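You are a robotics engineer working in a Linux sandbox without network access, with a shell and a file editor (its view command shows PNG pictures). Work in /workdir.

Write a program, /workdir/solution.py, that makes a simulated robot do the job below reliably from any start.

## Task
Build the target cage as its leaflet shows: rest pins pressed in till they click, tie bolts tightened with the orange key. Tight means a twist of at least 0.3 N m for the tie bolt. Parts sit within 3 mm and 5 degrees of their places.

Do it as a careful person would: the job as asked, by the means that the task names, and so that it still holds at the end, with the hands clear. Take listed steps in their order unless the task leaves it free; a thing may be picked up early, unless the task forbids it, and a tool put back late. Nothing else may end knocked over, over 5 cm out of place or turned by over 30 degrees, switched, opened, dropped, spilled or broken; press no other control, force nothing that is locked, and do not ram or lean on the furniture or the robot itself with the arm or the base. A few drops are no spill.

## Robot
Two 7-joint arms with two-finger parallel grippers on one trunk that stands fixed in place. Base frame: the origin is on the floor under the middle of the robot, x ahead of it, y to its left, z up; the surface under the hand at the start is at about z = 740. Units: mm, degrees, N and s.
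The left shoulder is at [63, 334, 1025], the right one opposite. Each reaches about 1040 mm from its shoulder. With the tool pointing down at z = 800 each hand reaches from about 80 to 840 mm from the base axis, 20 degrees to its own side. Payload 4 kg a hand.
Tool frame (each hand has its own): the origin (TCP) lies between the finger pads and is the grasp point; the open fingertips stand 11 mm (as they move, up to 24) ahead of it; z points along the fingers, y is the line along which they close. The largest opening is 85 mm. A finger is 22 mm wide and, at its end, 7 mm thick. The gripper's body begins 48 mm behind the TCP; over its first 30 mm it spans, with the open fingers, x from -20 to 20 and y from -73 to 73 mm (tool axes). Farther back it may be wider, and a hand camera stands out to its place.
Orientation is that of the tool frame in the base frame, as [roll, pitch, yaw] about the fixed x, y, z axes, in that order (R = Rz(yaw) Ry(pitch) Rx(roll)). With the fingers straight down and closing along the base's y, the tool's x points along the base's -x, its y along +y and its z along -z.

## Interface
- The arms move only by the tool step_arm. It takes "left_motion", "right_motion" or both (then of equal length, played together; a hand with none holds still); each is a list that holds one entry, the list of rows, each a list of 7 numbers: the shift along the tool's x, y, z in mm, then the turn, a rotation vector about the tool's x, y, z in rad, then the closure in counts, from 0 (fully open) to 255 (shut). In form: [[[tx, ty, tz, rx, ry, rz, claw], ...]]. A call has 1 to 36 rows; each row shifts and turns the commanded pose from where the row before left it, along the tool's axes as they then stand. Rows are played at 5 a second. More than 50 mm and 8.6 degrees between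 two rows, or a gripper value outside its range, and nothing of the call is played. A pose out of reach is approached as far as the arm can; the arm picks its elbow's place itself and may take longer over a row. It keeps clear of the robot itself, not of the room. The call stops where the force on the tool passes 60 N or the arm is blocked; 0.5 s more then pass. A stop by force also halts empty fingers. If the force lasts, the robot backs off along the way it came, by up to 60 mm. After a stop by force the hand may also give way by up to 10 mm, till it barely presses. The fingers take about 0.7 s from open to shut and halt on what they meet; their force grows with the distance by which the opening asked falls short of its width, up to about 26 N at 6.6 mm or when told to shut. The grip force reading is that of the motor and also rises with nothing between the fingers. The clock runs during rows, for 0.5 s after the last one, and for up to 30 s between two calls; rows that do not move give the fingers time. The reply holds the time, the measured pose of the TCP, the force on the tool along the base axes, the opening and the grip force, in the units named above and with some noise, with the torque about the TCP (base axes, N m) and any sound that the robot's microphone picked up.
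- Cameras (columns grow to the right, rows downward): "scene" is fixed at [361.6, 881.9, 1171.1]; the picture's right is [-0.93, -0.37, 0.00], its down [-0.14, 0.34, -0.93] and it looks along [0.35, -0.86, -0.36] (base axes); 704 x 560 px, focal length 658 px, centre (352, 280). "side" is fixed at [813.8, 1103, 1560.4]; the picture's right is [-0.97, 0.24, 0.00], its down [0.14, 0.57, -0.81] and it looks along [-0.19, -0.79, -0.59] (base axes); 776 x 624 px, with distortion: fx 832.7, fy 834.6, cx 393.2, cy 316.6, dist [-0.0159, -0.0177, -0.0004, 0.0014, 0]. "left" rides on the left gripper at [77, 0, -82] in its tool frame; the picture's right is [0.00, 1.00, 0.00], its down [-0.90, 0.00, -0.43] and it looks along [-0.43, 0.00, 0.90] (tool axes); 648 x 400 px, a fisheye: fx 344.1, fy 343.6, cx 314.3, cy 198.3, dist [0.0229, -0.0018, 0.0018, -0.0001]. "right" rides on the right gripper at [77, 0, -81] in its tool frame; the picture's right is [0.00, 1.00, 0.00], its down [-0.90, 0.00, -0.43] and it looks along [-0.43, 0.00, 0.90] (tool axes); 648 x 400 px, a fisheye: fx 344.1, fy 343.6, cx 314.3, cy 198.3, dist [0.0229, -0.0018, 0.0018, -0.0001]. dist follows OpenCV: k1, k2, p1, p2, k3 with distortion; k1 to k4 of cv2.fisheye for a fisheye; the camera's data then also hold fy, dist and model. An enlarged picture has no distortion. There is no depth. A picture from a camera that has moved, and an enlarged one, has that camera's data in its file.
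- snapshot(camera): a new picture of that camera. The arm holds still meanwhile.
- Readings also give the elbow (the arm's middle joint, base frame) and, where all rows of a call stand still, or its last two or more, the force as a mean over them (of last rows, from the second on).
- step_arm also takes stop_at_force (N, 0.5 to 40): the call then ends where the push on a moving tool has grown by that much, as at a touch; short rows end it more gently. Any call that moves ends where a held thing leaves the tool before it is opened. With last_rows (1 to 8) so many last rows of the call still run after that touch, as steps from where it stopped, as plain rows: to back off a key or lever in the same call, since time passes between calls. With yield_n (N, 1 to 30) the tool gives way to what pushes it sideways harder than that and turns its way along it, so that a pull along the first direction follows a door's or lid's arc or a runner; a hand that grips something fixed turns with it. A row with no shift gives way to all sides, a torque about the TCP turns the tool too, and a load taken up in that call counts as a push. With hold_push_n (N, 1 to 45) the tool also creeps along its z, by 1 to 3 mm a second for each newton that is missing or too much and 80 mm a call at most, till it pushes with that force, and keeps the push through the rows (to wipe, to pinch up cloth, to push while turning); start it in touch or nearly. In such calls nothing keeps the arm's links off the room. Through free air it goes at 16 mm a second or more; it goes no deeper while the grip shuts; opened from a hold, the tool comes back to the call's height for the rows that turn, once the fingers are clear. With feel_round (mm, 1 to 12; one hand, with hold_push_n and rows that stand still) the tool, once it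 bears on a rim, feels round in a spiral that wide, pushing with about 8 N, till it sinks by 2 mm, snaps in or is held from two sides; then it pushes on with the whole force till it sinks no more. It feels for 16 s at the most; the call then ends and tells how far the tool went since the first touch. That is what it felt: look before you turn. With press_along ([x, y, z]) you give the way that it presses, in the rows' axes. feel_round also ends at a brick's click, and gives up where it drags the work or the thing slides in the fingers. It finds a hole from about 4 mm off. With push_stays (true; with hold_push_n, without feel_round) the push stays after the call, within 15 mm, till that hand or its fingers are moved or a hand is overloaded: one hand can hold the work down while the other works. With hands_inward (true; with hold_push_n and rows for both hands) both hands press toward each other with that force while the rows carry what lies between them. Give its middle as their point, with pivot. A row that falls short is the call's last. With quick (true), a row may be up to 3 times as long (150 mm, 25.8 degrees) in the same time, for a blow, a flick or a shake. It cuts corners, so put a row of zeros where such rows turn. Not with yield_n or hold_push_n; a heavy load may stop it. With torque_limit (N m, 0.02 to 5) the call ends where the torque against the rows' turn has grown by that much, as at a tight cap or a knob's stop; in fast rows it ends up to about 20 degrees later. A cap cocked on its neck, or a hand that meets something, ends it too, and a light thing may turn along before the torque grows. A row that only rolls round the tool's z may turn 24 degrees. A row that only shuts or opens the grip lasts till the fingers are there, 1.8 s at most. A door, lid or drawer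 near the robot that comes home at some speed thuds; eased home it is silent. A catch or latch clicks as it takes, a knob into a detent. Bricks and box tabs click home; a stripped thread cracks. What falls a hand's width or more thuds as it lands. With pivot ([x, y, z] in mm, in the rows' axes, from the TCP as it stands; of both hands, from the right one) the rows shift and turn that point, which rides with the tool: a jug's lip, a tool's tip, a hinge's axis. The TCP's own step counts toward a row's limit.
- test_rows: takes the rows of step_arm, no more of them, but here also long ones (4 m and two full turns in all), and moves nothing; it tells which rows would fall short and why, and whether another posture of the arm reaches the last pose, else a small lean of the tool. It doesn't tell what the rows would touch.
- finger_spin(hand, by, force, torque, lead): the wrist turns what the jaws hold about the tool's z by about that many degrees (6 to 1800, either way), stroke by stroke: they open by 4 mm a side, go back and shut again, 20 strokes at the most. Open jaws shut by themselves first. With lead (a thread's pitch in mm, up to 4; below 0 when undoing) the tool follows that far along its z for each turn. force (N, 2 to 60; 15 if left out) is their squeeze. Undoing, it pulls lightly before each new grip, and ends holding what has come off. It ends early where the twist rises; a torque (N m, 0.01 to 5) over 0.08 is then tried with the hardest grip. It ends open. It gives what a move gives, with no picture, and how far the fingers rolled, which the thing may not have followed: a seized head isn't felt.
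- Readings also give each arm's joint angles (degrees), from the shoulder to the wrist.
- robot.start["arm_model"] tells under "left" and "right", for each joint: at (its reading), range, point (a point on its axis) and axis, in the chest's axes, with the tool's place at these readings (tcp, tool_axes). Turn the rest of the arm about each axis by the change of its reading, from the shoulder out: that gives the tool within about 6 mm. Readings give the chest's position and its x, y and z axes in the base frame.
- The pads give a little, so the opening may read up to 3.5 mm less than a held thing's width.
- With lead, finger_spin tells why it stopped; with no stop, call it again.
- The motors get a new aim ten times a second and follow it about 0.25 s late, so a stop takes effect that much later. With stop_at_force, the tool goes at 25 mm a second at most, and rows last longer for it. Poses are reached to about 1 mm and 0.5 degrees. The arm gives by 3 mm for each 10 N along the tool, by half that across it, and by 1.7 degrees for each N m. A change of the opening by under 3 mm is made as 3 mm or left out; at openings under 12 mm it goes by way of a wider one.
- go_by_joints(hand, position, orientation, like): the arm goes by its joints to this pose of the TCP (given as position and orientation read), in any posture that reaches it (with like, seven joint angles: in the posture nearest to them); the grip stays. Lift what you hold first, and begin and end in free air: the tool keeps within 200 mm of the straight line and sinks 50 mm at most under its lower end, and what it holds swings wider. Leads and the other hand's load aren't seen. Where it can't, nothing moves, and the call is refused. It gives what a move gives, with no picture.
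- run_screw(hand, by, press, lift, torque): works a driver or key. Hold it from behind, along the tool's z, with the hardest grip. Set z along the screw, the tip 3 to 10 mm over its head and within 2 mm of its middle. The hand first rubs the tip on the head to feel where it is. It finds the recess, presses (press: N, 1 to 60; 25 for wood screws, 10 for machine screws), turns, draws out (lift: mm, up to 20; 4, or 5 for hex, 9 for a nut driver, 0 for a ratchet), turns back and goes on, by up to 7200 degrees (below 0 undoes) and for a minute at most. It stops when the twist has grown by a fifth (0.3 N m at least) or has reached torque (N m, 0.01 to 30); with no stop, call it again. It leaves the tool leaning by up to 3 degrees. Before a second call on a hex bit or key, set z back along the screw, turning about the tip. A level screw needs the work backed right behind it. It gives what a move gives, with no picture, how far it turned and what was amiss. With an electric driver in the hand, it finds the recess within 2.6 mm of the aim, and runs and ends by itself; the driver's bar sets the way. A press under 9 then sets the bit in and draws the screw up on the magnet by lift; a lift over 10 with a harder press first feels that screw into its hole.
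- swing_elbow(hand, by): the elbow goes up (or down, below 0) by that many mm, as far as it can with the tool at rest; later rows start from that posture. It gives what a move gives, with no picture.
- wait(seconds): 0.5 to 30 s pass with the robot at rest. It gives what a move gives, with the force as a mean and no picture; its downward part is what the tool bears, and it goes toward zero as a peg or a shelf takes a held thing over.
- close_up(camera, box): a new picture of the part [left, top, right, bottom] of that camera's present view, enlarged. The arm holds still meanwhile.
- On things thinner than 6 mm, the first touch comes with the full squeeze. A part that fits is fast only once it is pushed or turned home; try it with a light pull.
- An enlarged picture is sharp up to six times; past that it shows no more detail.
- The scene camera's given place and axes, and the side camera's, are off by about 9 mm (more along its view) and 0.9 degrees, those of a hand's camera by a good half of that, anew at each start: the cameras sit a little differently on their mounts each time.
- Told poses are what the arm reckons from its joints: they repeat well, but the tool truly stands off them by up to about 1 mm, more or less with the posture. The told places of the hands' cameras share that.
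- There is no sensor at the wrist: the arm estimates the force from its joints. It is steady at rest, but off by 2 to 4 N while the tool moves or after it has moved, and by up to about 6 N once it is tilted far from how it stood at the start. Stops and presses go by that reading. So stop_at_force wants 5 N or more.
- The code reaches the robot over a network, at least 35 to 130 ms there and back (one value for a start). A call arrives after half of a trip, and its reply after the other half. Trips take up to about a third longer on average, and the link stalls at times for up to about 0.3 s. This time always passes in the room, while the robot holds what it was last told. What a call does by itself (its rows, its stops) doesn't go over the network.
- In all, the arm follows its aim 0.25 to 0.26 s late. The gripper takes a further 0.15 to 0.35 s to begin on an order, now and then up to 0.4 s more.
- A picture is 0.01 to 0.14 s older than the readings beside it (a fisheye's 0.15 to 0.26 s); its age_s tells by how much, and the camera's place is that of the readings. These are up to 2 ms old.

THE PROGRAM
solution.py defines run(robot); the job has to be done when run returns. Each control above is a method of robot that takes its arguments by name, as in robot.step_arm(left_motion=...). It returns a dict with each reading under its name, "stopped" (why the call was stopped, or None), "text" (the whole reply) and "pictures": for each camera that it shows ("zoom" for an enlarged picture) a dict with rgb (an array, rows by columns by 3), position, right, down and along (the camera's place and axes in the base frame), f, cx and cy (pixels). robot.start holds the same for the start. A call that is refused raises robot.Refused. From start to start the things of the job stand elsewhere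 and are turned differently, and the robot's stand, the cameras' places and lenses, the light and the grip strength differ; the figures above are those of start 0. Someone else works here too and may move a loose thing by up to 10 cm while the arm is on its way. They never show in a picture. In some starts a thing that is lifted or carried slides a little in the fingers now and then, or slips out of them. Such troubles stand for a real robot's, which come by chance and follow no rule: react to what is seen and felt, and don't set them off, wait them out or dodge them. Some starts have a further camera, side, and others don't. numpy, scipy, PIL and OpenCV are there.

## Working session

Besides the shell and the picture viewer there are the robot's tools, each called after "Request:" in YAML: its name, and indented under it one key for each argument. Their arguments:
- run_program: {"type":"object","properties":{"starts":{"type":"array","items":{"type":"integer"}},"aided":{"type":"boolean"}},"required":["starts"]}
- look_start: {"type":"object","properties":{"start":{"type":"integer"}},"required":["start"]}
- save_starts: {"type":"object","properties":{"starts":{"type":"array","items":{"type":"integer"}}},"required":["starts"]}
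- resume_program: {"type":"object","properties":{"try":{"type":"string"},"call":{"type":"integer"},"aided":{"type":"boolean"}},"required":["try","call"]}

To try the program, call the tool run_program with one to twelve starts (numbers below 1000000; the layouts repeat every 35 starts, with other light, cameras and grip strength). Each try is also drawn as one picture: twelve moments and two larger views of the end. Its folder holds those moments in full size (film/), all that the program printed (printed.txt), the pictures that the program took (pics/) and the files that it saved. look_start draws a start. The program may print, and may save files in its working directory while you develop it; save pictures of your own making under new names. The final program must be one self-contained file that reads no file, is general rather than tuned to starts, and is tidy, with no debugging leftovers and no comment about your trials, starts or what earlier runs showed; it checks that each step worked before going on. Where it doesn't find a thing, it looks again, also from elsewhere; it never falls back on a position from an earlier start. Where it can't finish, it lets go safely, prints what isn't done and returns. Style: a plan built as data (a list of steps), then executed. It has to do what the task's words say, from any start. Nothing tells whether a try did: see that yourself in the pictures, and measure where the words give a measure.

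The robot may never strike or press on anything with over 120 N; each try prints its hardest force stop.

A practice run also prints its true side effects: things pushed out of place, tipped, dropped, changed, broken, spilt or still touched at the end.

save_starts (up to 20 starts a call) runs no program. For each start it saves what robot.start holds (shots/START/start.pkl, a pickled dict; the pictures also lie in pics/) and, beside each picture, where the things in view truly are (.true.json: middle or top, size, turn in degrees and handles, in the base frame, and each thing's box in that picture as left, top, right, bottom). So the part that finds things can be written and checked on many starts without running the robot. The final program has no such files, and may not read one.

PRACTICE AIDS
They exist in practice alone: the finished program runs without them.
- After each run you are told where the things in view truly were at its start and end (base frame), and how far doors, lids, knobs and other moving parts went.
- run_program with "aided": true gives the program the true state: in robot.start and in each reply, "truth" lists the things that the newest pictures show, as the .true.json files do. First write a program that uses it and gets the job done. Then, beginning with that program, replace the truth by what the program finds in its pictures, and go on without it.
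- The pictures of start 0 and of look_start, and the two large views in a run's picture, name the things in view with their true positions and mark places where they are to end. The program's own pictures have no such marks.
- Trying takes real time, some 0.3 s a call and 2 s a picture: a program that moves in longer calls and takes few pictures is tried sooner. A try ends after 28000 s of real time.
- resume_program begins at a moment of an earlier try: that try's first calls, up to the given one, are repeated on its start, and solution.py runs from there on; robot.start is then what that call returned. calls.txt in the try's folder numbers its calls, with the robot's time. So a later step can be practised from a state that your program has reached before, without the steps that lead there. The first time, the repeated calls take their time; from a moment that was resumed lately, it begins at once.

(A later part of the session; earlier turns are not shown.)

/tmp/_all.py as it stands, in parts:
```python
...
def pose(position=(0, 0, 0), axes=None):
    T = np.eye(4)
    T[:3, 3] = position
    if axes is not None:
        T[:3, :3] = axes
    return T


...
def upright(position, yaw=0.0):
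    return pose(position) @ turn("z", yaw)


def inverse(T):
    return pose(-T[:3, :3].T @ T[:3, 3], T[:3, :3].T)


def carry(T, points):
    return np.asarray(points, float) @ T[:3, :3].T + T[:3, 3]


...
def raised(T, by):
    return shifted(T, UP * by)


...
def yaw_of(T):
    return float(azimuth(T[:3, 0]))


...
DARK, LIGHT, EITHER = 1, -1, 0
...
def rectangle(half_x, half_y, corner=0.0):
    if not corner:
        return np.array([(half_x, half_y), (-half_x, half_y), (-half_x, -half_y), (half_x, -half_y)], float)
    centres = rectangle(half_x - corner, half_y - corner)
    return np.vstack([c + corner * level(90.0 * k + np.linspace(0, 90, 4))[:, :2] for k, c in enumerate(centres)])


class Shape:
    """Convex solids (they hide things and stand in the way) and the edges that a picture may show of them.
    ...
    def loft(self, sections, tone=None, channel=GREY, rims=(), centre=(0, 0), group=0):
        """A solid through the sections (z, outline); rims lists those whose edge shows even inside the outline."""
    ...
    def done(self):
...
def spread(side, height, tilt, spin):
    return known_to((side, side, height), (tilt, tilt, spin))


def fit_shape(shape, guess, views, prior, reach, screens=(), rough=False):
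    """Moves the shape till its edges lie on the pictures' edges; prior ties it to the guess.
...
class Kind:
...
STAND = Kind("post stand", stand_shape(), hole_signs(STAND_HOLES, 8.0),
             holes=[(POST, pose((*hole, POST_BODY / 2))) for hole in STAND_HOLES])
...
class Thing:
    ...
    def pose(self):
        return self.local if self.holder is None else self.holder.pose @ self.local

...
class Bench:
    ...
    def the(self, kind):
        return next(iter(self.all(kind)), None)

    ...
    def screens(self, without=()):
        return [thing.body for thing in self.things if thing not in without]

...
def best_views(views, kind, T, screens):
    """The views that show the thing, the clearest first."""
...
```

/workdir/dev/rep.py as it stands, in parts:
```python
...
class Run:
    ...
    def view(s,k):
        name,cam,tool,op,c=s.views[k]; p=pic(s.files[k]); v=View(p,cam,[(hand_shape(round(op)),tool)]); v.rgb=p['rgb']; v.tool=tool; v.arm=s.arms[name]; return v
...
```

View /workdir/v/a.png

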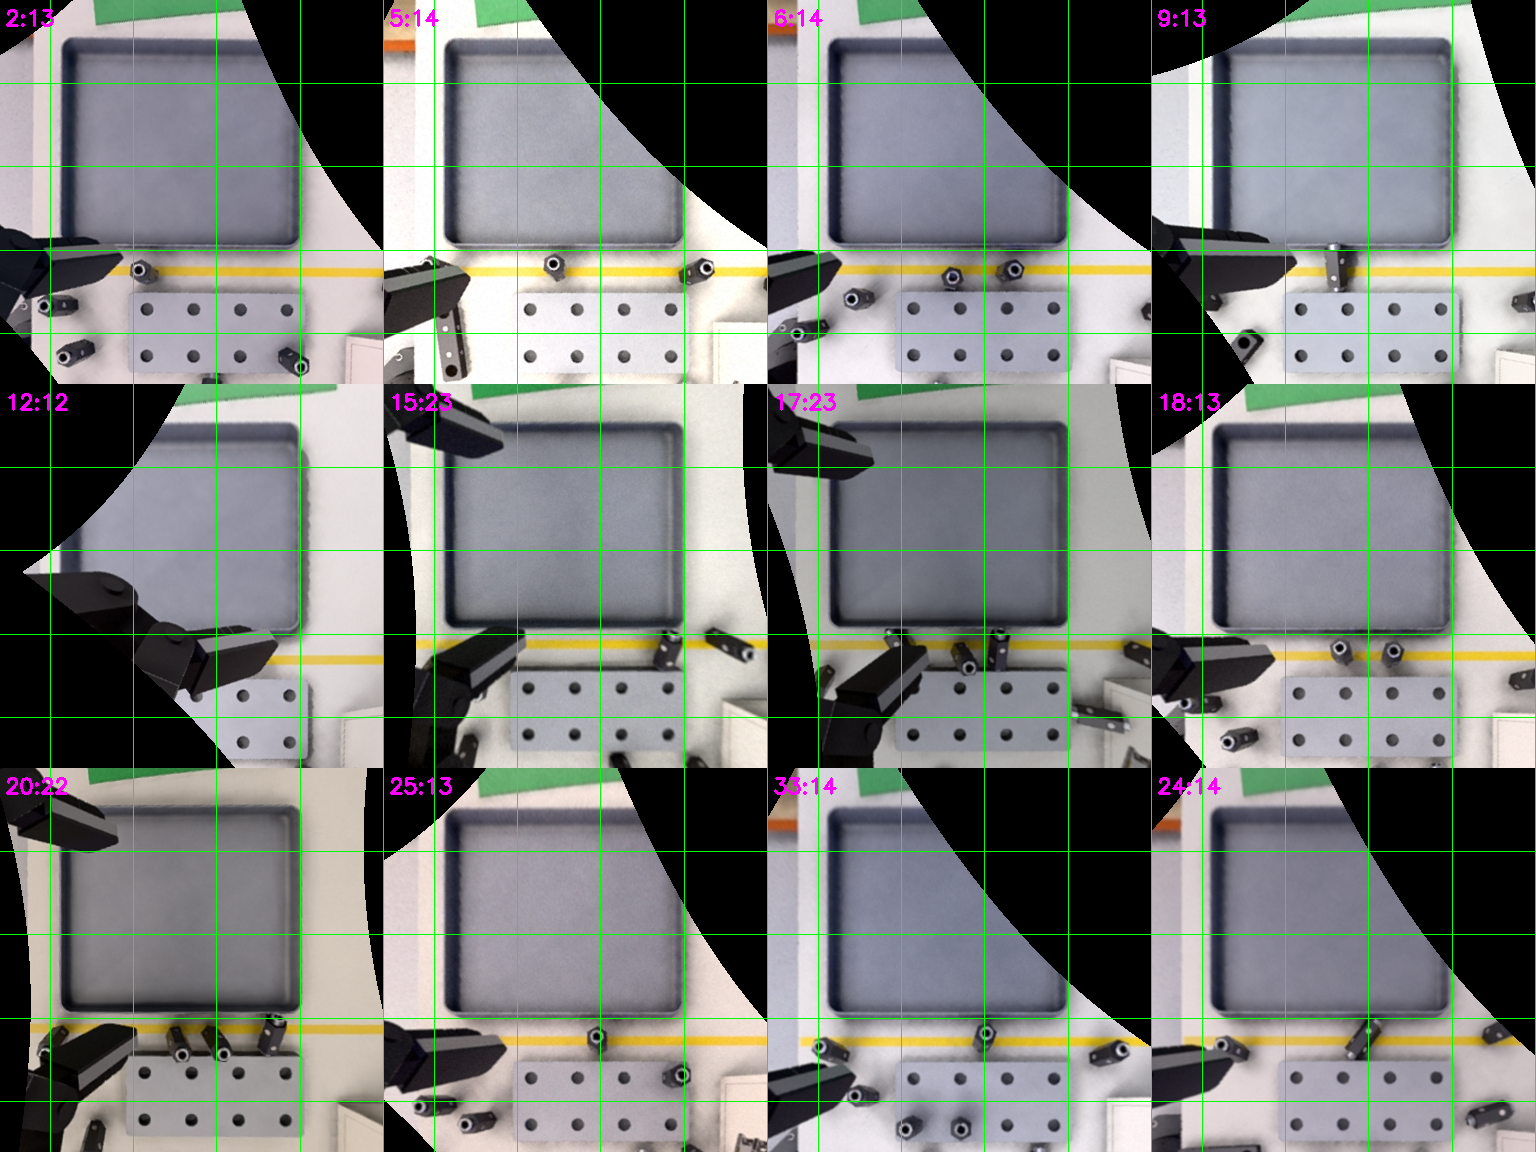

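```bash
cd /workdir; for s in 12 7; do echo == $s; grep -E "screw|CK|bolt 0|STEP tigh|STEP put" runs/021_start$s/log.txt | sed 's/^\[ *[0-9]*| *[0-9]*|/[/' | sed -E 's/(right|left)_(joint angles|elbow|orientation|position)[^|]*\|//g; s/chest[^|]*\|//g; s/left_[^|]*\|//g' | cut -c1-420 | grep -v "  ! " | tail -40; done
```

```text
== 12
[t678|c481|v115] load tie bolt 0.87 81 [-3.59, 0.26, 4.84, -0.07, -7.05, -0.02] | err [-3.2, -0.5, -5.3] -61.0 8
[t681|c484|v117] load tie bolt 0.78 81 [-0.1, -0.02, -0.15, -0.02, 1.24, 0.0] | err [-1.5, -1.5, -4.8] -61.0 1
[t698|c493|v120] inspect tie bolt 0.75 83 [0.35, -0.16, 0.02, 0.22, -0.38, -0.18] | err [-0.8, -1.4, -0.5] -61.0 0
[t712|c504|v122] load tie bolt 0.91 154 [0.85, -0.24, 0.15, 0.54, -0.02, 0.1] | err [-0.5, -3.0, -0.1] -120.0 1
[t730|c513|v125] inspect tie bolt 0.85 95 [0.2, 0.21, 0.38, 0.08, -0.13, -0.06] | err [-0.0, -2.4, -0.3] -122.0 0
[t747|c524|v127] load tie bolt 0.94 155 [0.01, 0.04, -0.23, 0.48, -0.11, 0.09]
[t763|c533|v130] inspect tie bolt 0.83 94 [-0.02, -0.01, 0.64, 0.12, -0.13, 0.0] | err [-0.9, -1.4, -17.8] 103.0 0
[t763|c533|v130] STEP tighten the tie bolt at -80, 36
[t777|c541|v131] STEP tighten the tie bolt at -80, 36
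[t782|c545|v133] bolt 0.57 59 [-0.19, 0.03, 0.04] tip [0.13, -0.13, 90.91] 0.48
[t846|c547|v133] screw t: 846.1 |            right_force: [0.3, -0.4, 0.6] | right_mean force: [0.38, -0.15, 4.08] | right_torque: [0.27, -0.01, 0.17] | right_grip_width: 15.6 | right_finger_force: 37.0 |     turned: 0.0 | stopped: the bit has found no recess
[t848|c548|v133] STEP tighten the tie bolt at -80, 36
[t853|c552|v135] bolt 0.52 58 [-0.14, -0.1, 0.05] tip [0.07, -0.08, 90.77] 0.59
[t911|c554|v135] screw t: 910.9 |           right_force: [0.7, 0.2, 0.6] | right_torque: [0.02, 0.02, 0.15] | right_grip_width: 15.6 | right_finger_force: 36.5 |     turned: 391.0
[t912|c555|v135] STEP tighten the tie bolt at -80, 36
[t919|c559|v137] bolt 0.57 59 [0.08, -0.0, 0.05] tip [-0.0, 0.0, 93.34] 0.29
[t967|c561|v137] screw t: 967.3 |           right_force: [0.6, 0.6, 2.6] | right_torque: [-0.01, -0.03, 0.07] | right_grip_width: 16.0 | right_finger_force: 36.9 |     turned: 535.0 | stopped: the twist has grown
[t967|c561|v137] CK
[t969|c562|v137] STEP tighten the tie bolt at 80, 36
[t972|c566|v139] bolt 0.53 55 [-0.33, 0.03, 0.06] tip [0.05, 0.06, 92.81] 0.22
[t1043|c568|v139] screw t: 1043.2 |           right_force: [1.1, 0.1, 0.1] | right_torque: [0.02, -0.01, 0.17] | right_grip_width: 15.6 | right_finger_force: 37.3 |     turned: 362.0
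[t1045|c569|v139] STEP tighten the tie bolt at 80, 36
[t1052|c573|v141] bolt 0.59 61 [-0.03, 0.08, 0.05] tip [0.2, 0.16, 92.75] 0.2
[t1105|c575|v141] screw t: 1105.4 |           right_force: [0.6, -0.5, 1.1] | right_torque: [0.1, -0.05, 0.11] | right_grip_width: 16.0 | right_finger_force: 36.3 |     turned: 348.0 | stopped: the twist has grown
[t1105|c575|v141] CK
[t1107|c576|v141] STEP tighten the tie bolt at -80, -36
[t1112|c580|v143] bolt 0.61 67 [-0.23, 0.11, 0.08] tip [0.47, 0.26, 92.61] 0.19
[t1172|c582|v143] screw t: 1171.5 |           right_force: [0.7, 0.4, 0.1] | right_torque: [0.11, -0.14, 0.23] | right_grip_width: 15.6 | right_finger_force: 36.9 |     turned: 674.0
[t1173|c583|v143] STEP tighten the tie bolt at -80, -36
[t1179|c587|v145] bolt 0.53 59 [-0.16, 0.01, 0.05] tip [0.78, 0.25, 92.51] 0.16
[t1225|c589|v145] screw t: 1225.3 |           right_force: [0.4, -0.2, 1.2] | right_torque: [0.06, 0.02, 0.17] | right_grip_width: 16.0 | right_finger_force: 37.2 |     turned: 448.0 | stopped: the twist has grown
[t1225|c589|v145] CK
[t1227|c590|v145] STEP tighten the tie bolt at 80, -36
[t1231|c594|v147] bolt 0.64 66 [-0.18, -0.03, 0.06] tip [0.47, 0.21, 92.29] 0.16
[t1291|c596|v147] screw t: 1291.0 |           right_force: [-0.2, 0.2, -0.1] | right_torque: [-0.14, -0.13, 0.29] | right_grip_width: 15.6 | right_finger_force: 36.9 |     turned: 664.0
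[t1293|c597|v147] STEP tighten the tie bolt at 80, -36
[t1298|c601|v149] bolt 0.56 62 [-0.14, -0.04, 0.05] tip [0.96, 0.3, 92.27] 0.15
[t1345|c603|v149] screw t: 1344.8 |           right_force: [0.9, 0.0, 1.5] | right_torque: [-0.03, -0.04, 0.09] | right_grip_width: 16.0 | right_finger_force: 36.7 |     turned: 459.0 | stopped: the twist has grown
[t1345|c603|v149] CK
[t1346|c604|v149] STEP put the key back
== 7
[t894|c650|v135] load tie bolt 0.79 53 [0.26, 0.78, 0.2, -0.06, 1.24, -0.02] | err [0.1, 0.7, -0.9] -76.0 0
[t916|c665|v137] load tie bolt 0.94 56 [0.5, -0.61, 0.62, 0.04, -7.59, 0.02] | err [-2.4, 3.6, -1.3] -75.0 5
[t919|c668|v139] load tie bolt 0.89 51 [-0.04, -0.07, 0.12, -0.06, -0.08, -0.04] | err [-2.6, 3.5, -1.9] -75.0 2
[t956|c687|v142] inspect tie bolt 0.74 74 [-0.6, -0.38, 0.06, 0.38, 0.85, -0.24] | err [-1.2, 2.0, -0.8] -75.0 0
[t969|c698|v144] load tie bolt 0.82 60 [-0.02, 0.43, -0.02, -0.08, 1.12, -0.04] | err [0.4, 0.5, -1.1] -77.0 0
[t985|c707|v147] inspect tie bolt 0.74 75 [0.08, -0.4, -0.02, 0.09, 0.67, -0.07] | err [-0.7, 1.3, -0.9] -68.0 0
[t998|c718|v149] load tie bolt 0.76 46 [0.27, -0.04, 0.32, 0.05, 0.04, 0.02] | err [0.6, 2.3, -0.7] -74.0 1
[t1014|c727|v152] inspect tie bolt 0.72 72 [-0.08, -0.27, 0.41, 0.08, 0.37, 0.08] | err [-0.1, 1.4, -0.5] -74.0 0
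[t1038|c741|v154] load tie bolt 0.88 117 [-0.91, 0.22, -0.89, -0.4, 0.85, -0.1]
[t1054|c750|v157] inspect tie bolt 0.85 94 [0.36, -0.06, 0.47, -0.13, -0.19, 0.14] | err [-0.2, 1.9, -18.4] -89.0 0
[t1054|c750|v157] STEP tighten the tie bolt at 80, 36
[t1064|c758|v158] STEP tighten the tie bolt at 80, 36
[t1068|c762|v160] bolt 0.52 54 [0.01, -0.5, 0.05] tip [0.36, 0.17, 90.15] 1.16
[t1123|c764|v160] screw t: 1123.4 |            right_force: [-1.3, -0.6, 7.7] | right_mean force: [-1.06, -0.4, 5.91] | right_torque: [-0.1, -0.1, 0.12] | right_grip_width: 16.0 | right_finger_force: 43.6 |     turned: 0.0 | stopped: the bit has found no recess
[t1125|c765|v160] STEP tighten the tie bolt at 80, 36
[t1128|c769|v162] bolt 0.49 46 [0.22, -0.28, 0.02] tip [0.33, -0.18, 97.44] 1.54
[t1202|c771|v162] screw t: 1202.3 |           right_force: [0.0, -0.3, 0.7] | right_torque: [-0.02, -0.07, -0.14] | right_grip_width: 16.0 | right_finger_force: 43.6 |     turned: 171.0
[t1204|c772|v162] STEP tighten the tie bolt at 80, 36
[t1210|c776|v164] bolt 0.54 55 [0.22, -0.27, 0.02] tip [1.27, -0.32, 97.8] 1.72
[t1274|c778|v164] screw t: 1274.1 |            right_force: [1.1, 1.1, 1.6] | right_mean force: [0.19, 0.73, 4.0] | right_torque: [-0.15, 0.16, -0.06] | right_grip_width: 16.0 | right_finger_force: 44.0 |     turned: 0.0 | stopped: the bit has found no recess
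[t1276|c779|v164] STEP tighten the tie bolt at 80, 36
[t1278|c783|v166] bolt 0.57 59 [0.33, -0.22, 0.01] tip [1.7, -0.34, 98.05] 2.02
[t1332|c785|v166] screw t: 1332.5 |           right_force: [-0.3, 0.5, -0.1] | right_torque: [-0.16, 0.04, -0.07] | right_grip_width: 16.0 | right_finger_force: 44.1 |     turned: 401.0
[t1334|c786|v166] STEP tighten the tie bolt at 80, 36
[t1340|c790|v168] bolt 0.73 71 [0.49, -0.19, 0.03] tip [1.66, -0.47, 98.12] 2.02
[t1404|c792|v168] screw t: 1404.3 |            right_force: [0.8, 0.9, 0.7] | right_mean force: [0.07, 0.85, 3.84] | right_torque: [-0.22, 0.09, -0.06] | right_grip_width: 16.0 | right_finger_force: 43.9 |     turned: 0.0 | stopped: the bit has found no recess
[t1406|c793|v168] STEP tighten the tie bolt at 80, 36
[t1412|c797|v170] bolt 0.8 73 [0.59, -0.15, 0.02] tip [1.37, -0.41, 98.21] 1.87
[t1477|c799|v170] screw t: 1476.7 |            right_force: [-1.6, -0.8, 1.0] | right_mean force: [0.25, 0.69, 3.53] | right_torque: [-0.06, -0.24, -0.01] | right_grip_width: 16.0 | right_finger_force: 43.8 |     turned: 0.0 | stopped: the bit has found no recess
[t1478|c800|v170] STEP tighten the tie bolt at 80, 36
[t1484|c804|v172] bolt 0.92 81 [0.68, -0.08, 0.03] tip [1.46, -0.53, 98.17] 1.94
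[t1549|c806|v172] screw t: 1548.6 |            right_force: [0.1, 1.0, 0.7] | right_mean force: [0.02, 0.93, 3.77] | right_torque: [-0.16, -0.19, 0.08] | right_grip_width: 16.0 | right_finger_force: 44.0 |     turned: 0.0 | stopped: the bit has found no recess
[t1550|c807|v172] STEP tighten the tie bolt at 80, 36
[t1557|c811|v174] bolt 0.86 79 [0.76, -0.25, 0.02] tip [1.19, -0.52, 98.21] 1.78
[t1611|c813|v174] screw t: 1611.1 |           right_force: [0.7, 0.7, 1.4] | right_torque: [-0.13, 0.01, 0.01] | right_grip_width: 16.0 | right_finger_force: 43.8 |     turned: 68.0 | stopped: the twist has grown
[t1611|c813|v174] CK
[t1613|c814|v174] STEP tighten the tie bolt at -80, 36
[t1690|c873|v186] STEP tighten the tie bolt at -80, 36
[t1726|c894|v191] STEP tighten the tie bolt at -80, 36
```

```bash
cd /workdir/dev; cat ed.py; cat > t38.py <<'E'
from rep import *
import sys
runs=[Run(n) for n in ('020_start2','020_start9','020_start15','020_start20','021_start24','020_start33')]
data=[]
for r in runs:
    S=r.b.the(STAND).pose; G=upright((*carry(S,(-44,230,0))[:2],r.b.table),yaw_of(S))
    vs=[r.view(k) for k in range(min(30,len(r.views)))]; vs=[v for v in vs if v.lens is not None]
    data.append((r,S,G,vs))
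def tray(hx,hy,h,d,c=12):
    return Shape(4.,1.).loft([(0,rectangle(hx-d,hy-d,c)),(h,rectangle(hx,hy,c))],DARK).done()
for hx,hy,h,d in [(142.5,123,25,0),(142.5,123,25,3),(141,121,30,0),(141,121,30,3),(142,122,28,2),(140,120,32,2),(144,124,22,0),(140,120,30,0),(143,123,28,0)]:
    k=Kind('t',tray(hx,hy,h,d)); out=[]
    for r,S,G,vs in data:
        vv=best_views(vs,k,G,[])[:4]
        f=fit_shape(k.shape,G,vv,spread(8,.3,.1,3),8.,r.b.screens()); out.append((f.support,*(inverse(S)@f.pose)[:2,3],yaw_of(inverse(S)@f.pose)))
    out=np.array(out); print(hx,hy,h,d,out[:,0].round(2),out[:,1:].mean(0).round(1),out[:,1:].std(0).round(1))
# stand thickness
for r,S,G,vs in data:
    vv=best_views(vs,STAND,S,[])[:5]
    f=fit_shape(STAND.shape,raised(S,1),vv,spread(3,5,.1,3),4.,r.b.screens([r.b.the(STAND)])); print(f.support,(f.pose[2,3]-r.b.table).round(1),len(vv))
E
python3 t38.py
```

```text
def sub(f,a,b,n=1):
    f='/workdir/src/'+f if '/' not in f else f
    s=open(f).read(); assert s.count(a)>=1,(f,a); open(f,'w').write(s.replace(a,b) if n==0 else s.replace(a,b,n))
def cut(f,a,b,new):
    f='/workdir/src/'+f if '/' not in f else f
    s=open(f).read(); i=s.index(a); j=s.index(b,i) if b else len(s); open(f,'w').write(s[:i]+new+s[j:])
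142.5 123 25 0 [0.69 0.83 0.68 0.62 0.68 0.7 ] [-44.9 230.9   0.1] [0.6 0.5 0.2]
142.5 123 25 3 [0.6  0.63 0.55 0.53 0.62 0.55] [-44.8 229.9  -0. ] [1.7 1.4 0.3]
141 121 30 0 [0.77 0.93 0.91 0.87 0.74 0.75] [-45.2 229.   -0. ] [0.9 0.7 0.2]
141 121 30 3 [0.66 0.75 0.83 0.76 0.62 0.72] [-45.2 228.2  -0. ] [1.  1.7 0.2]
142 122 28 2 [0.65 0.9  0.81 0.85 0.75 0.75] [-45.1 229.    0. ] [1.  1.1 0.2]
140 120 32 2 [0.68 0.75 0.77 0.72 0.62 0.68] [-44.8 227.3  -0. ] [1.1 1.5 0.3]
144 124 22 0 [0.73 0.66 0.57 0.45 0.63 0.61] [-43.6 232.   -0.1] [1.7 0.4 0.4]
140 120 30 0 [0.74 0.89 0.58 0.64 0.7  0.67] [-45.2 228.4  -0.1] [1.6 0.5 0.4]
143 123 28 0 [0.8  0.71 0.85 0.84 0.62 0.72] [-44.4 230.6   0.1] [0.9 0.6 0.3]
0.8842874543239951 13.9 5
0.9540598290598291 14.9 5
0.7167199148029819 13.8 5
0.8950682056663168 15.8 5
0.8341523341523341 15.0 5
0.9003021148036254 15.3 5
```

```bash
cd /workdir; ls; wc -l src/*; cat src/a_geometry.py src/b_shapes.py
```

```text
dev
pics
runs
shots
solution.py
src
start0
v
   123 src/a_geometry.py
   224 src/b_shapes.py
   332 src/c_vision.py
   180 src/d_arms.py
   241 src/e_bench.py
    80 src/f_routes.py
   183 src/g_search.py
   173 src/h_moves.py
   217 src/i_looking.py
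   291 src/j_handling.py
   143 src/k_building.py
   175 src/l_tightening.py
    50 src/m_plan.py
     2 src/z_debug.py
  2414 total
"""Builds the target cage: rest pins, two storeys of posts and bars, tie bolts.

All lengths are mm and all angles degrees, unless a name says otherwise. Poses are 4 x 4 matrices in the base frame.
"""
import contextlib
import functools
import heapq
import itertools
from dataclasses import dataclass, field

import cv2
import numpy as np
from scipy.optimize import linear_sum_assignment
from scipy.spatial import ConvexHull
from scipy.spatial.transform import Rotation

UP = np.array([0.0, 0.0, 1.0])


class Trouble(Exception):
    """A step did not work out."""


# ---------------------------------------------------------------- geometry

def unit(v):
    v = np.asarray(v, float)
    return v / np.maximum(np.linalg.norm(v, axis=-1, keepdims=True), 1e-12)


def wrap(angle, period=360.0):
    return (angle + period / 2) % period - period / 2


def azimuth(v):
    v = np.asarray(v)
    return np.degrees(np.arctan2(v[..., 1], v[..., 0]))


def level(angle):
    """The level unit vector with this azimuth."""
    a = np.radians(angle)
    return np.stack([np.cos(a), np.sin(a), np.zeros_like(a)], -1)


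def pose(position=(0, 0, 0), axes=None):
    T = np.eye(4)
    T[:3, 3] = position
    if axes is not None:
        T[:3, :3] = axes
    return T


def turn(axis, angle):
    return pose(axes=Rotation.from_euler(axis, angle, degrees=True).as_matrix())


def upright(position, yaw=0.0):
    return pose(position) @ turn("z", yaw)


def inverse(T):
    return pose(-T[:3, :3].T @ T[:3, 3], T[:3, :3].T)


def carry(T, points):
    return np.asarray(points, float) @ T[:3, :3].T + T[:3, 3]


def shifted(T, by):
    return pose(by) @ T


def raised(T, by):
    return shifted(T, UP * by)


def twisted(T, twist):
    """T shifted by twist[:3] and turned about its own origin by the rotation vector twist[3:] (base axes, rad)."""
    return pose(T[:3, 3] + twist[:3], Rotation.from_rotvec(twist[3:]).as_matrix() @ T[:3, :3])


def twist_between(A, B):
    return np.r_[B[:3, 3] - A[:3, 3], Rotation.from_matrix(B[:3, :3] @ A[:3, :3].T).as_rotvec()]


def distance(A, B):
    return float(np.linalg.norm(A[:3, 3] - B[:3, 3]))


def angle_between(a, b):
    return np.degrees(np.arccos(np.clip(np.sum(unit(a) * unit(b), -1), -1, 1)))


def lean(T):
    return float(angle_between(T[:3, 2], UP))


def off_plumb(T):
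    return min(lean(T), 180 - lean(T))


def yaw_of(T):
    return float(azimuth(T[:3, 0]))


def aligned(T, direction):
    """T turned the shortest way about its origin so that its z points along direction."""
    axis = np.cross(T[:3, 2], unit(direction))
    return twisted(T, np.r_[0, 0, 0, unit(axis) * np.radians(angle_between(T[:3, 2], direction))])


def tool_pose(position, heading, tilt=0.0, roll=0.0):
    """Fingers down with the camera toward heading; tilt leans the wrist away from the camera's side."""
    axes = Rotation.from_euler("ZYX", [heading, -tilt, roll], degrees=True).as_matrix() * [1, -1, -1]
    return pose(position, axes)


def tool_angles(T):
    heading, pitch, roll = Rotation.from_matrix(T[:3, :3] * [1, -1, -1]).as_euler("ZYX", degrees=True)
    return np.array([heading, -pitch, roll])


# ---------------------------------------------------------------- shapes of the things

GREY, WARM = 0, 1
DARK, LIGHT, EITHER = 1, -1, 0


def circle(radius, sides=24):
    return radius * level(np.arange(sides) * 360.0 / sides)[:, :2]


def rectangle(half_x, half_y, corner=0.0):
    if not corner:
        return np.array([(half_x, half_y), (-half_x, half_y), (-half_x, -half_y), (half_x, -half_y)], float)
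    centres = rectangle(half_x - corner, half_y - corner)
    return np.vstack([c + corner * level(90.0 * k + np.linspace(0, 90, 4))[:, :2] for k, c in enumerate(centres)])


class Shape:
    """Convex solids (they hide things and stand in the way) and the edges that a picture may show of them.

    An edge has a channel (GREY or WARM) and a tone: whether the thing is DARK or LIGHT in it beside what surrounds it.
    It is known by points at the given spacing, and the true edge may lie off them by the given play.
    """

    def __init__(self, spacing=1.5, play=0.35):
        self.spacing, self.play, self.solids, self.rings, self.rows = spacing, play, [], [], []

    def edge(self, a, b, face_1, face_2, outward, channel, tone, outline_only, group):
        count = max(1, round(np.linalg.norm(b - a) / self.spacing))
        for s in (np.arange(count) + 0.5) / count:
            self.rows.append(np.r_[a + s * (b - a), unit(b - a), face_1, face_2, outward, channel, tone, outline_only, group])

    def loft(self, sections, tone=None, channel=GREY, rims=(), centre=(0, 0), group=0):
        """A solid through the sections (z, outline); rims lists those whose edge shows even inside the outline."""
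        rings = [np.c_[outline + centre, np.full(len(outline), z)] for z, outline in sections]
        self.solids.append(np.unique(np.round(ConvexHull(np.vstack(rings)).equations, 5), axis=0))
        self.rings.append(np.array(rings))
        if tone is None:
            return self
        sides = len(rings[0])
        faces = [np.tile(-UP, (sides, 1))]
        faces += [unit(np.cross(np.roll(a, -1, 0) - a, b - a)) for a, b in zip(rings, rings[1:])]
        faces += [np.tile(UP, (sides, 1))]
        for i, ring in enumerate(rings):
            for k in range(sides):
                a, b = faces[i][k], faces[i + 1][k]
                self.edge(ring[k], ring[(k + 1) % sides], a, b, unit(a + b), channel, tone, i not in rims, group + 1 + i)
                if i + 1 < len(rings):
                    a, b = faces[i + 1][k - 1], faces[i + 1][k]
                    self.edge(ring[k], rings[i + 1][k], a, b, unit(a + b), channel, tone, True, group)
        return self

    def lathe(self, profile, tone=None, channel=GREY, rims=(), group=0):
        return self.loft([(z, circle(r)) for z, r in profile], tone, channel, rims, group=group)

    def block(self, half_x, half_y, low, high, centre=(0, 0)):
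        return self.loft([(low, rectangle(half_x, half_y)), (high, rectangle(half_x, half_y))], centre=centre)

    def mark(self, centre, normal, outline, tone, channel=GREY, group=0):
        """A flat figure on a face: a hole, a dot, a stripe."""
        ring = carry(aligned(pose(centre), normal) if normal[2] > -0.99 else pose(centre) @ turn("x", 180),
                     np.c_[outline, np.zeros(len(outline))])
        for a, b in zip(ring, np.roll(ring, -1, 0)):
            self.edge(a, b, normal, normal, unit(np.cross(b - a, normal)), channel, tone, False, group)
        return self

    def done(self):
        rows = np.array(self.rows).reshape(-1, 19)
        self.point, self.tangent, self.face_1, self.face_2, self.outward = (rows[:, k:k + 3] for k in range(0, 15, 3))
        self.channel, self.tone, self.outline_only, self.group = rows[:, 15:].T.astype(int)
        self.corners = [rings.reshape(-1, 3) for rings in self.rings]
        self.hull = np.vstack(self.corners)
        self.middles = np.array([corners.mean(0) for corners in self.corners])
        self.radii = np.array([np.linalg.norm(c - middle, axis=1).max() for c, middle in zip(self.corners, self.middles)])
        return self

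    def add(self, other, T):
        """Takes in a finished shape at this pose."""
        for planes, rings in zip(other.solids, other.rings):
            self.solids.append(planes @ inverse(T))
            self.rings.append(carry(T, rings))
        vectors = [v @ T[:3, :3].T for v in (other.tangent, other.face_1, other.face_2, other.outward)]
        self.rows.extend(np.column_stack([carry(T, other.point), *vectors, other.channel, other.tone, other.outline_only,
                                          other.group]))
        return self

    @functools.lru_cache(None)
    def skin(self, spacing):
        """Points all over the solids' surfaces, their corners among them."""
        points = []
        for rings in self.rings:
            rings = np.array([np.broadcast_to(rings[0].mean(0), rings[0].shape), *rings,
                              np.broadcast_to(rings[-1].mean(0), rings[0].shape)])
            for a, b in zip(rings, rings[1:]):
                for ring in np.linspace(a, b, 2 + int(np.linalg.norm(b - a, axis=1).max() / spacing)):
                    for p, q in zip(ring, np.roll(ring, -1, 0)):
                        points.append(np.linspace(p, q, 1 + int(np.linalg.norm(q - p) / spacing), endpoint=False))
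        points = np.vstack(points)
        return np.vstack([self.hull, points[np.unique(np.round(points / spacing), axis=0, return_index=True)[1]]])


MARKS = 90
PLATE_THICKNESS, STAND_THICKNESS, RACK_THICKNESS = 14.0, 12.0, 30.0
CORNER_HOLES = [(-80.0, -36.0), (80.0, -36.0), (80.0, 36.0), (-80.0, 36.0)]
PIN_HOLES = [(-34.0, -12.0), (34.0, -12.0), (0.0, 16.0)]
STAND_HOLES = [(x, y) for x in (-87.0, -29.0, 29.0, 87.0) for y in (-29.0, 29.0)]
RACK_PINS = [(-70.0, -44.0), (-70.0, 0.0), (-70.0, 44.0)]
RACK_BOLTS = [(x, y) for x in (80.0, 140.0) for y in (-32.0, 32.0)]
RACK_DEPTH = 26.0
POST_BODY, SPIGOT, BAR_HEIGHT = 45.0, 7.0, 16.0
PIN_BODY, PIN_STEM = 33.0, 10.0
BOLT_HEAD, BOLT_WASHER, BOLT_LENGTH = 8.0, 9.8, 141.0
KEY_LENGTH = 85.5
DOT = 3.15
DRAWING = pose((0, 0, 2)) @ turn("x", 60) @ pose((101, 50.3, 0))
DRAWN_PINS = carry(DRAWING, [(0.62 * x, 0.62 * y, 0) for x, y in PIN_HOLES])


def plate_shape():
    """Origin in the middle of the top face, as with the stand."""
    shape = Shape().loft([(-PLATE_THICKNESS, rectangle(100, 55, 8)), (0, rectangle(100, 55, 8))])
    for hole in CORNER_HOLES:
        shape.mark((*hole, 0), UP, circle(7.5, 32), DARK, group=MARKS)
    for hole in PIN_HOLES:
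        shape.mark((*hole, 0), UP, circle(4.42), DARK, group=MARKS)
    return shape.mark((0, -49, 0.1), UP, rectangle(50, 2.95), LIGHT, WARM).done()


def stand_shape():
    shape = Shape(3.0).loft([(-STAND_THICKNESS, rectangle(111, 52, 6)), (0, rectangle(111, 52, 6))])
    for hole in STAND_HOLES:
        shape.mark((*hole, 0), UP, circle(8.0), DARK, group=MARKS)
    return shape.done()


def rack_shape():
    """Origin on the top face, at the key's hole."""
    outline = rectangle(125, 60, 6) + (35, 0)
    shape = Shape(4.0).loft([(-RACK_THICKNESS, outline), (0, outline)], EITHER, rims=(1,))
    for hole, radius in [((0, 0), 4.1), *((h, 4.9) for h in RACK_PINS), *((h, 4.75) for h in RACK_BOLTS)]:
        shape.mark((*hole, 0), UP, circle(radius, 16), DARK, group=MARKS)
    return shape.done()


def leaflet_shape():
    """Origin on the table under the middle of the lower edge, y toward the back; known by its view from above."""
    shape = Shape(3.0).loft([(0, rectangle(212, 80) + (0, 79.5)), (266, rectangle(212, 4) + (0, 157))])
    shape.mark(DRAWING[:3, 3], DRAWING[:3, 2], rectangle(62, 34, 5), DARK)
    shape.mark(DRAWING[:3, 3], DRAWING[:3, 2], rectangle(42, 15), LIGHT)
    for dot in DRAWN_PINS:
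        shape.mark(dot, DRAWING[:3, 2], circle(4.7), LIGHT, WARM, MARKS)
    return shape.done()


def post_shape():
    """Origin in the middle, z along the post, x through a corner of the hexagon."""
    shoulder, end = POST_BODY / 2, POST_BODY / 2 + SPIGOT
    shape = Shape().loft([(0.4 - shoulder, circle(12.69, 6)), (shoulder - 0.4, circle(12.69, 6))], DARK)
    shape.lathe([(shoulder - 0.4, 6.95), (end - 1.2, 6.95), (end, 5.75)], EITHER, rims=(1,), group=10)
    shape.lathe([(-end, 5.75), (1.2 - end, 6.95), (0.4 - shoulder, 6.95)], EITHER, rims=(1,), group=20)
    for k in range(6):
        normal = level(30.0 + 60 * k)
        shape.mark(normal * 11.2 - UP * 10 * (-1) ** k, normal, circle(DOT, 16), LIGHT, group=MARKS)
    for side in (1, -1):
        shape.mark(UP * side * (end - 1.0), UP * side, circle(4.3), DARK, group=MARKS + 1)
    return shape.done()


def bar_shape(half_span, dots):
    """Origin in the middle, x along the bar, z along its holes."""
    outline, half = rectangle(half_span + 13, 12, 3), BAR_HEIGHT / 2
    shape = Shape(2.0).loft([(-half, outline), (half, outline)], DARK)
    for x in dots:
        for normal, depth in ((UP, half + 0.3), (level(90.0), 12.2), (level(-90.0), 12.2)):
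            shape.mark((x, 0, 0) + normal * depth, normal, circle(DOT, 16), LIGHT, group=MARKS)
    for x, side in itertools.product((-half_span, half_span), (1, -1)):
        shape.mark((x, 0, side * half), UP * side, circle(7.75), EITHER, group=30)
    return shape.done()


def pin_shape():
    """Origin on top of the red cap."""
    shape = Shape(1.0).lathe([(-PIN_BODY, 6.9), (-11, 6.9)], EITHER)
    shape.lathe([(-11, 7.25), (-3.5, 7.25), (-1, 6.0), (0, 3.5)], LIGHT, WARM, rims=(0,), group=MARKS)
    return shape.lathe([(-PIN_BODY - PIN_STEM, 3.0), (1 - PIN_BODY - PIN_STEM, 4.0), (-PIN_BODY, 4.0)], EITHER, group=10).done()


def bolt_shape():
    """Origin on top of the head."""
    shape = Shape().lathe([(-BOLT_LENGTH, 3.2), (0.8 - BOLT_LENGTH, 3.85), (-BOLT_WASHER, 3.85)], DARK)
    shape.lathe([(-BOLT_WASHER, 10.45), (-BOLT_HEAD, 10.45)], DARK, group=MARKS)
    shape.lathe([(-BOLT_HEAD, 6.5), (-0.5, 6.5), (0, 6.0)], EITHER, group=20)
    return shape.mark((0, 0, 0), UP, circle(3.65), DARK, group=30).done()


def key_shape():
    """Origin in the middle of the handle, x along it."""
    wide, narrow = rectangle(29.8, 7.85, 5), rectangle(27.05, 5.1, 2.3)
    shape = Shape().loft([(-10.5, narrow), (-7.2, wide), (7.2, wide), (10.5, narrow)], LIGHT, WARM, group=MARKS)
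    return shape.lathe([(-KEY_LENGTH, 3.25), (-10.5, 3.25)], EITHER).done()


def finger_tip(opening):
    """How far the fingertips stand ahead of the TCP."""
    return np.sqrt(57.15 ** 2 - (opening / 2 - 4.7) ** 2) - 32.7


@functools.lru_cache(None)
def hand_shape(opening, closed=None):
    """The hand up to the wrist, in the tool frame; with closed, all that the fingers sweep between the two openings."""
    inner = opening if closed is None else closed
    y, shut, tip, back = opening / 2, inner / 2, finger_tip(inner), finger_tip(opening)
    shape = Shape()
    for side in (1, -1):
        def strip(half_x, low, high):
            return rectangle(half_x, (high - low) / 2) + (0, side * (high + low) / 2)
        shape.loft([(back - 38, strip(11, shut, y + 7)), (tip, strip(11, shut, y + 7))])
        shape.loft([(back - 38, strip(9, y + 7, y + 14)), (tip - 5, strip(9, y + 7, y + 14))])
        shape.loft([(-66, strip(20, 8, 64 + y / 4)), (back - 43, strip(15, shut - 1, y + 32)),
                    (back - 35, strip(14, shut, y + 14))])
    shape.loft([(-108, rectangle(36, 62)), (-70, rectangle(21, 66 + y / 5)), (-48, rectangle(20, 20))])
    shape.loft([(-330, circle(47, 12)), (-105, circle(45, 12))])
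    shape.block(24, 24, -120, -78, (79, 0)).block(13, 22, -140, -92, (-51, 0)).block(26, 47, -185, -138, (66, 0))
    return shape.done()
```

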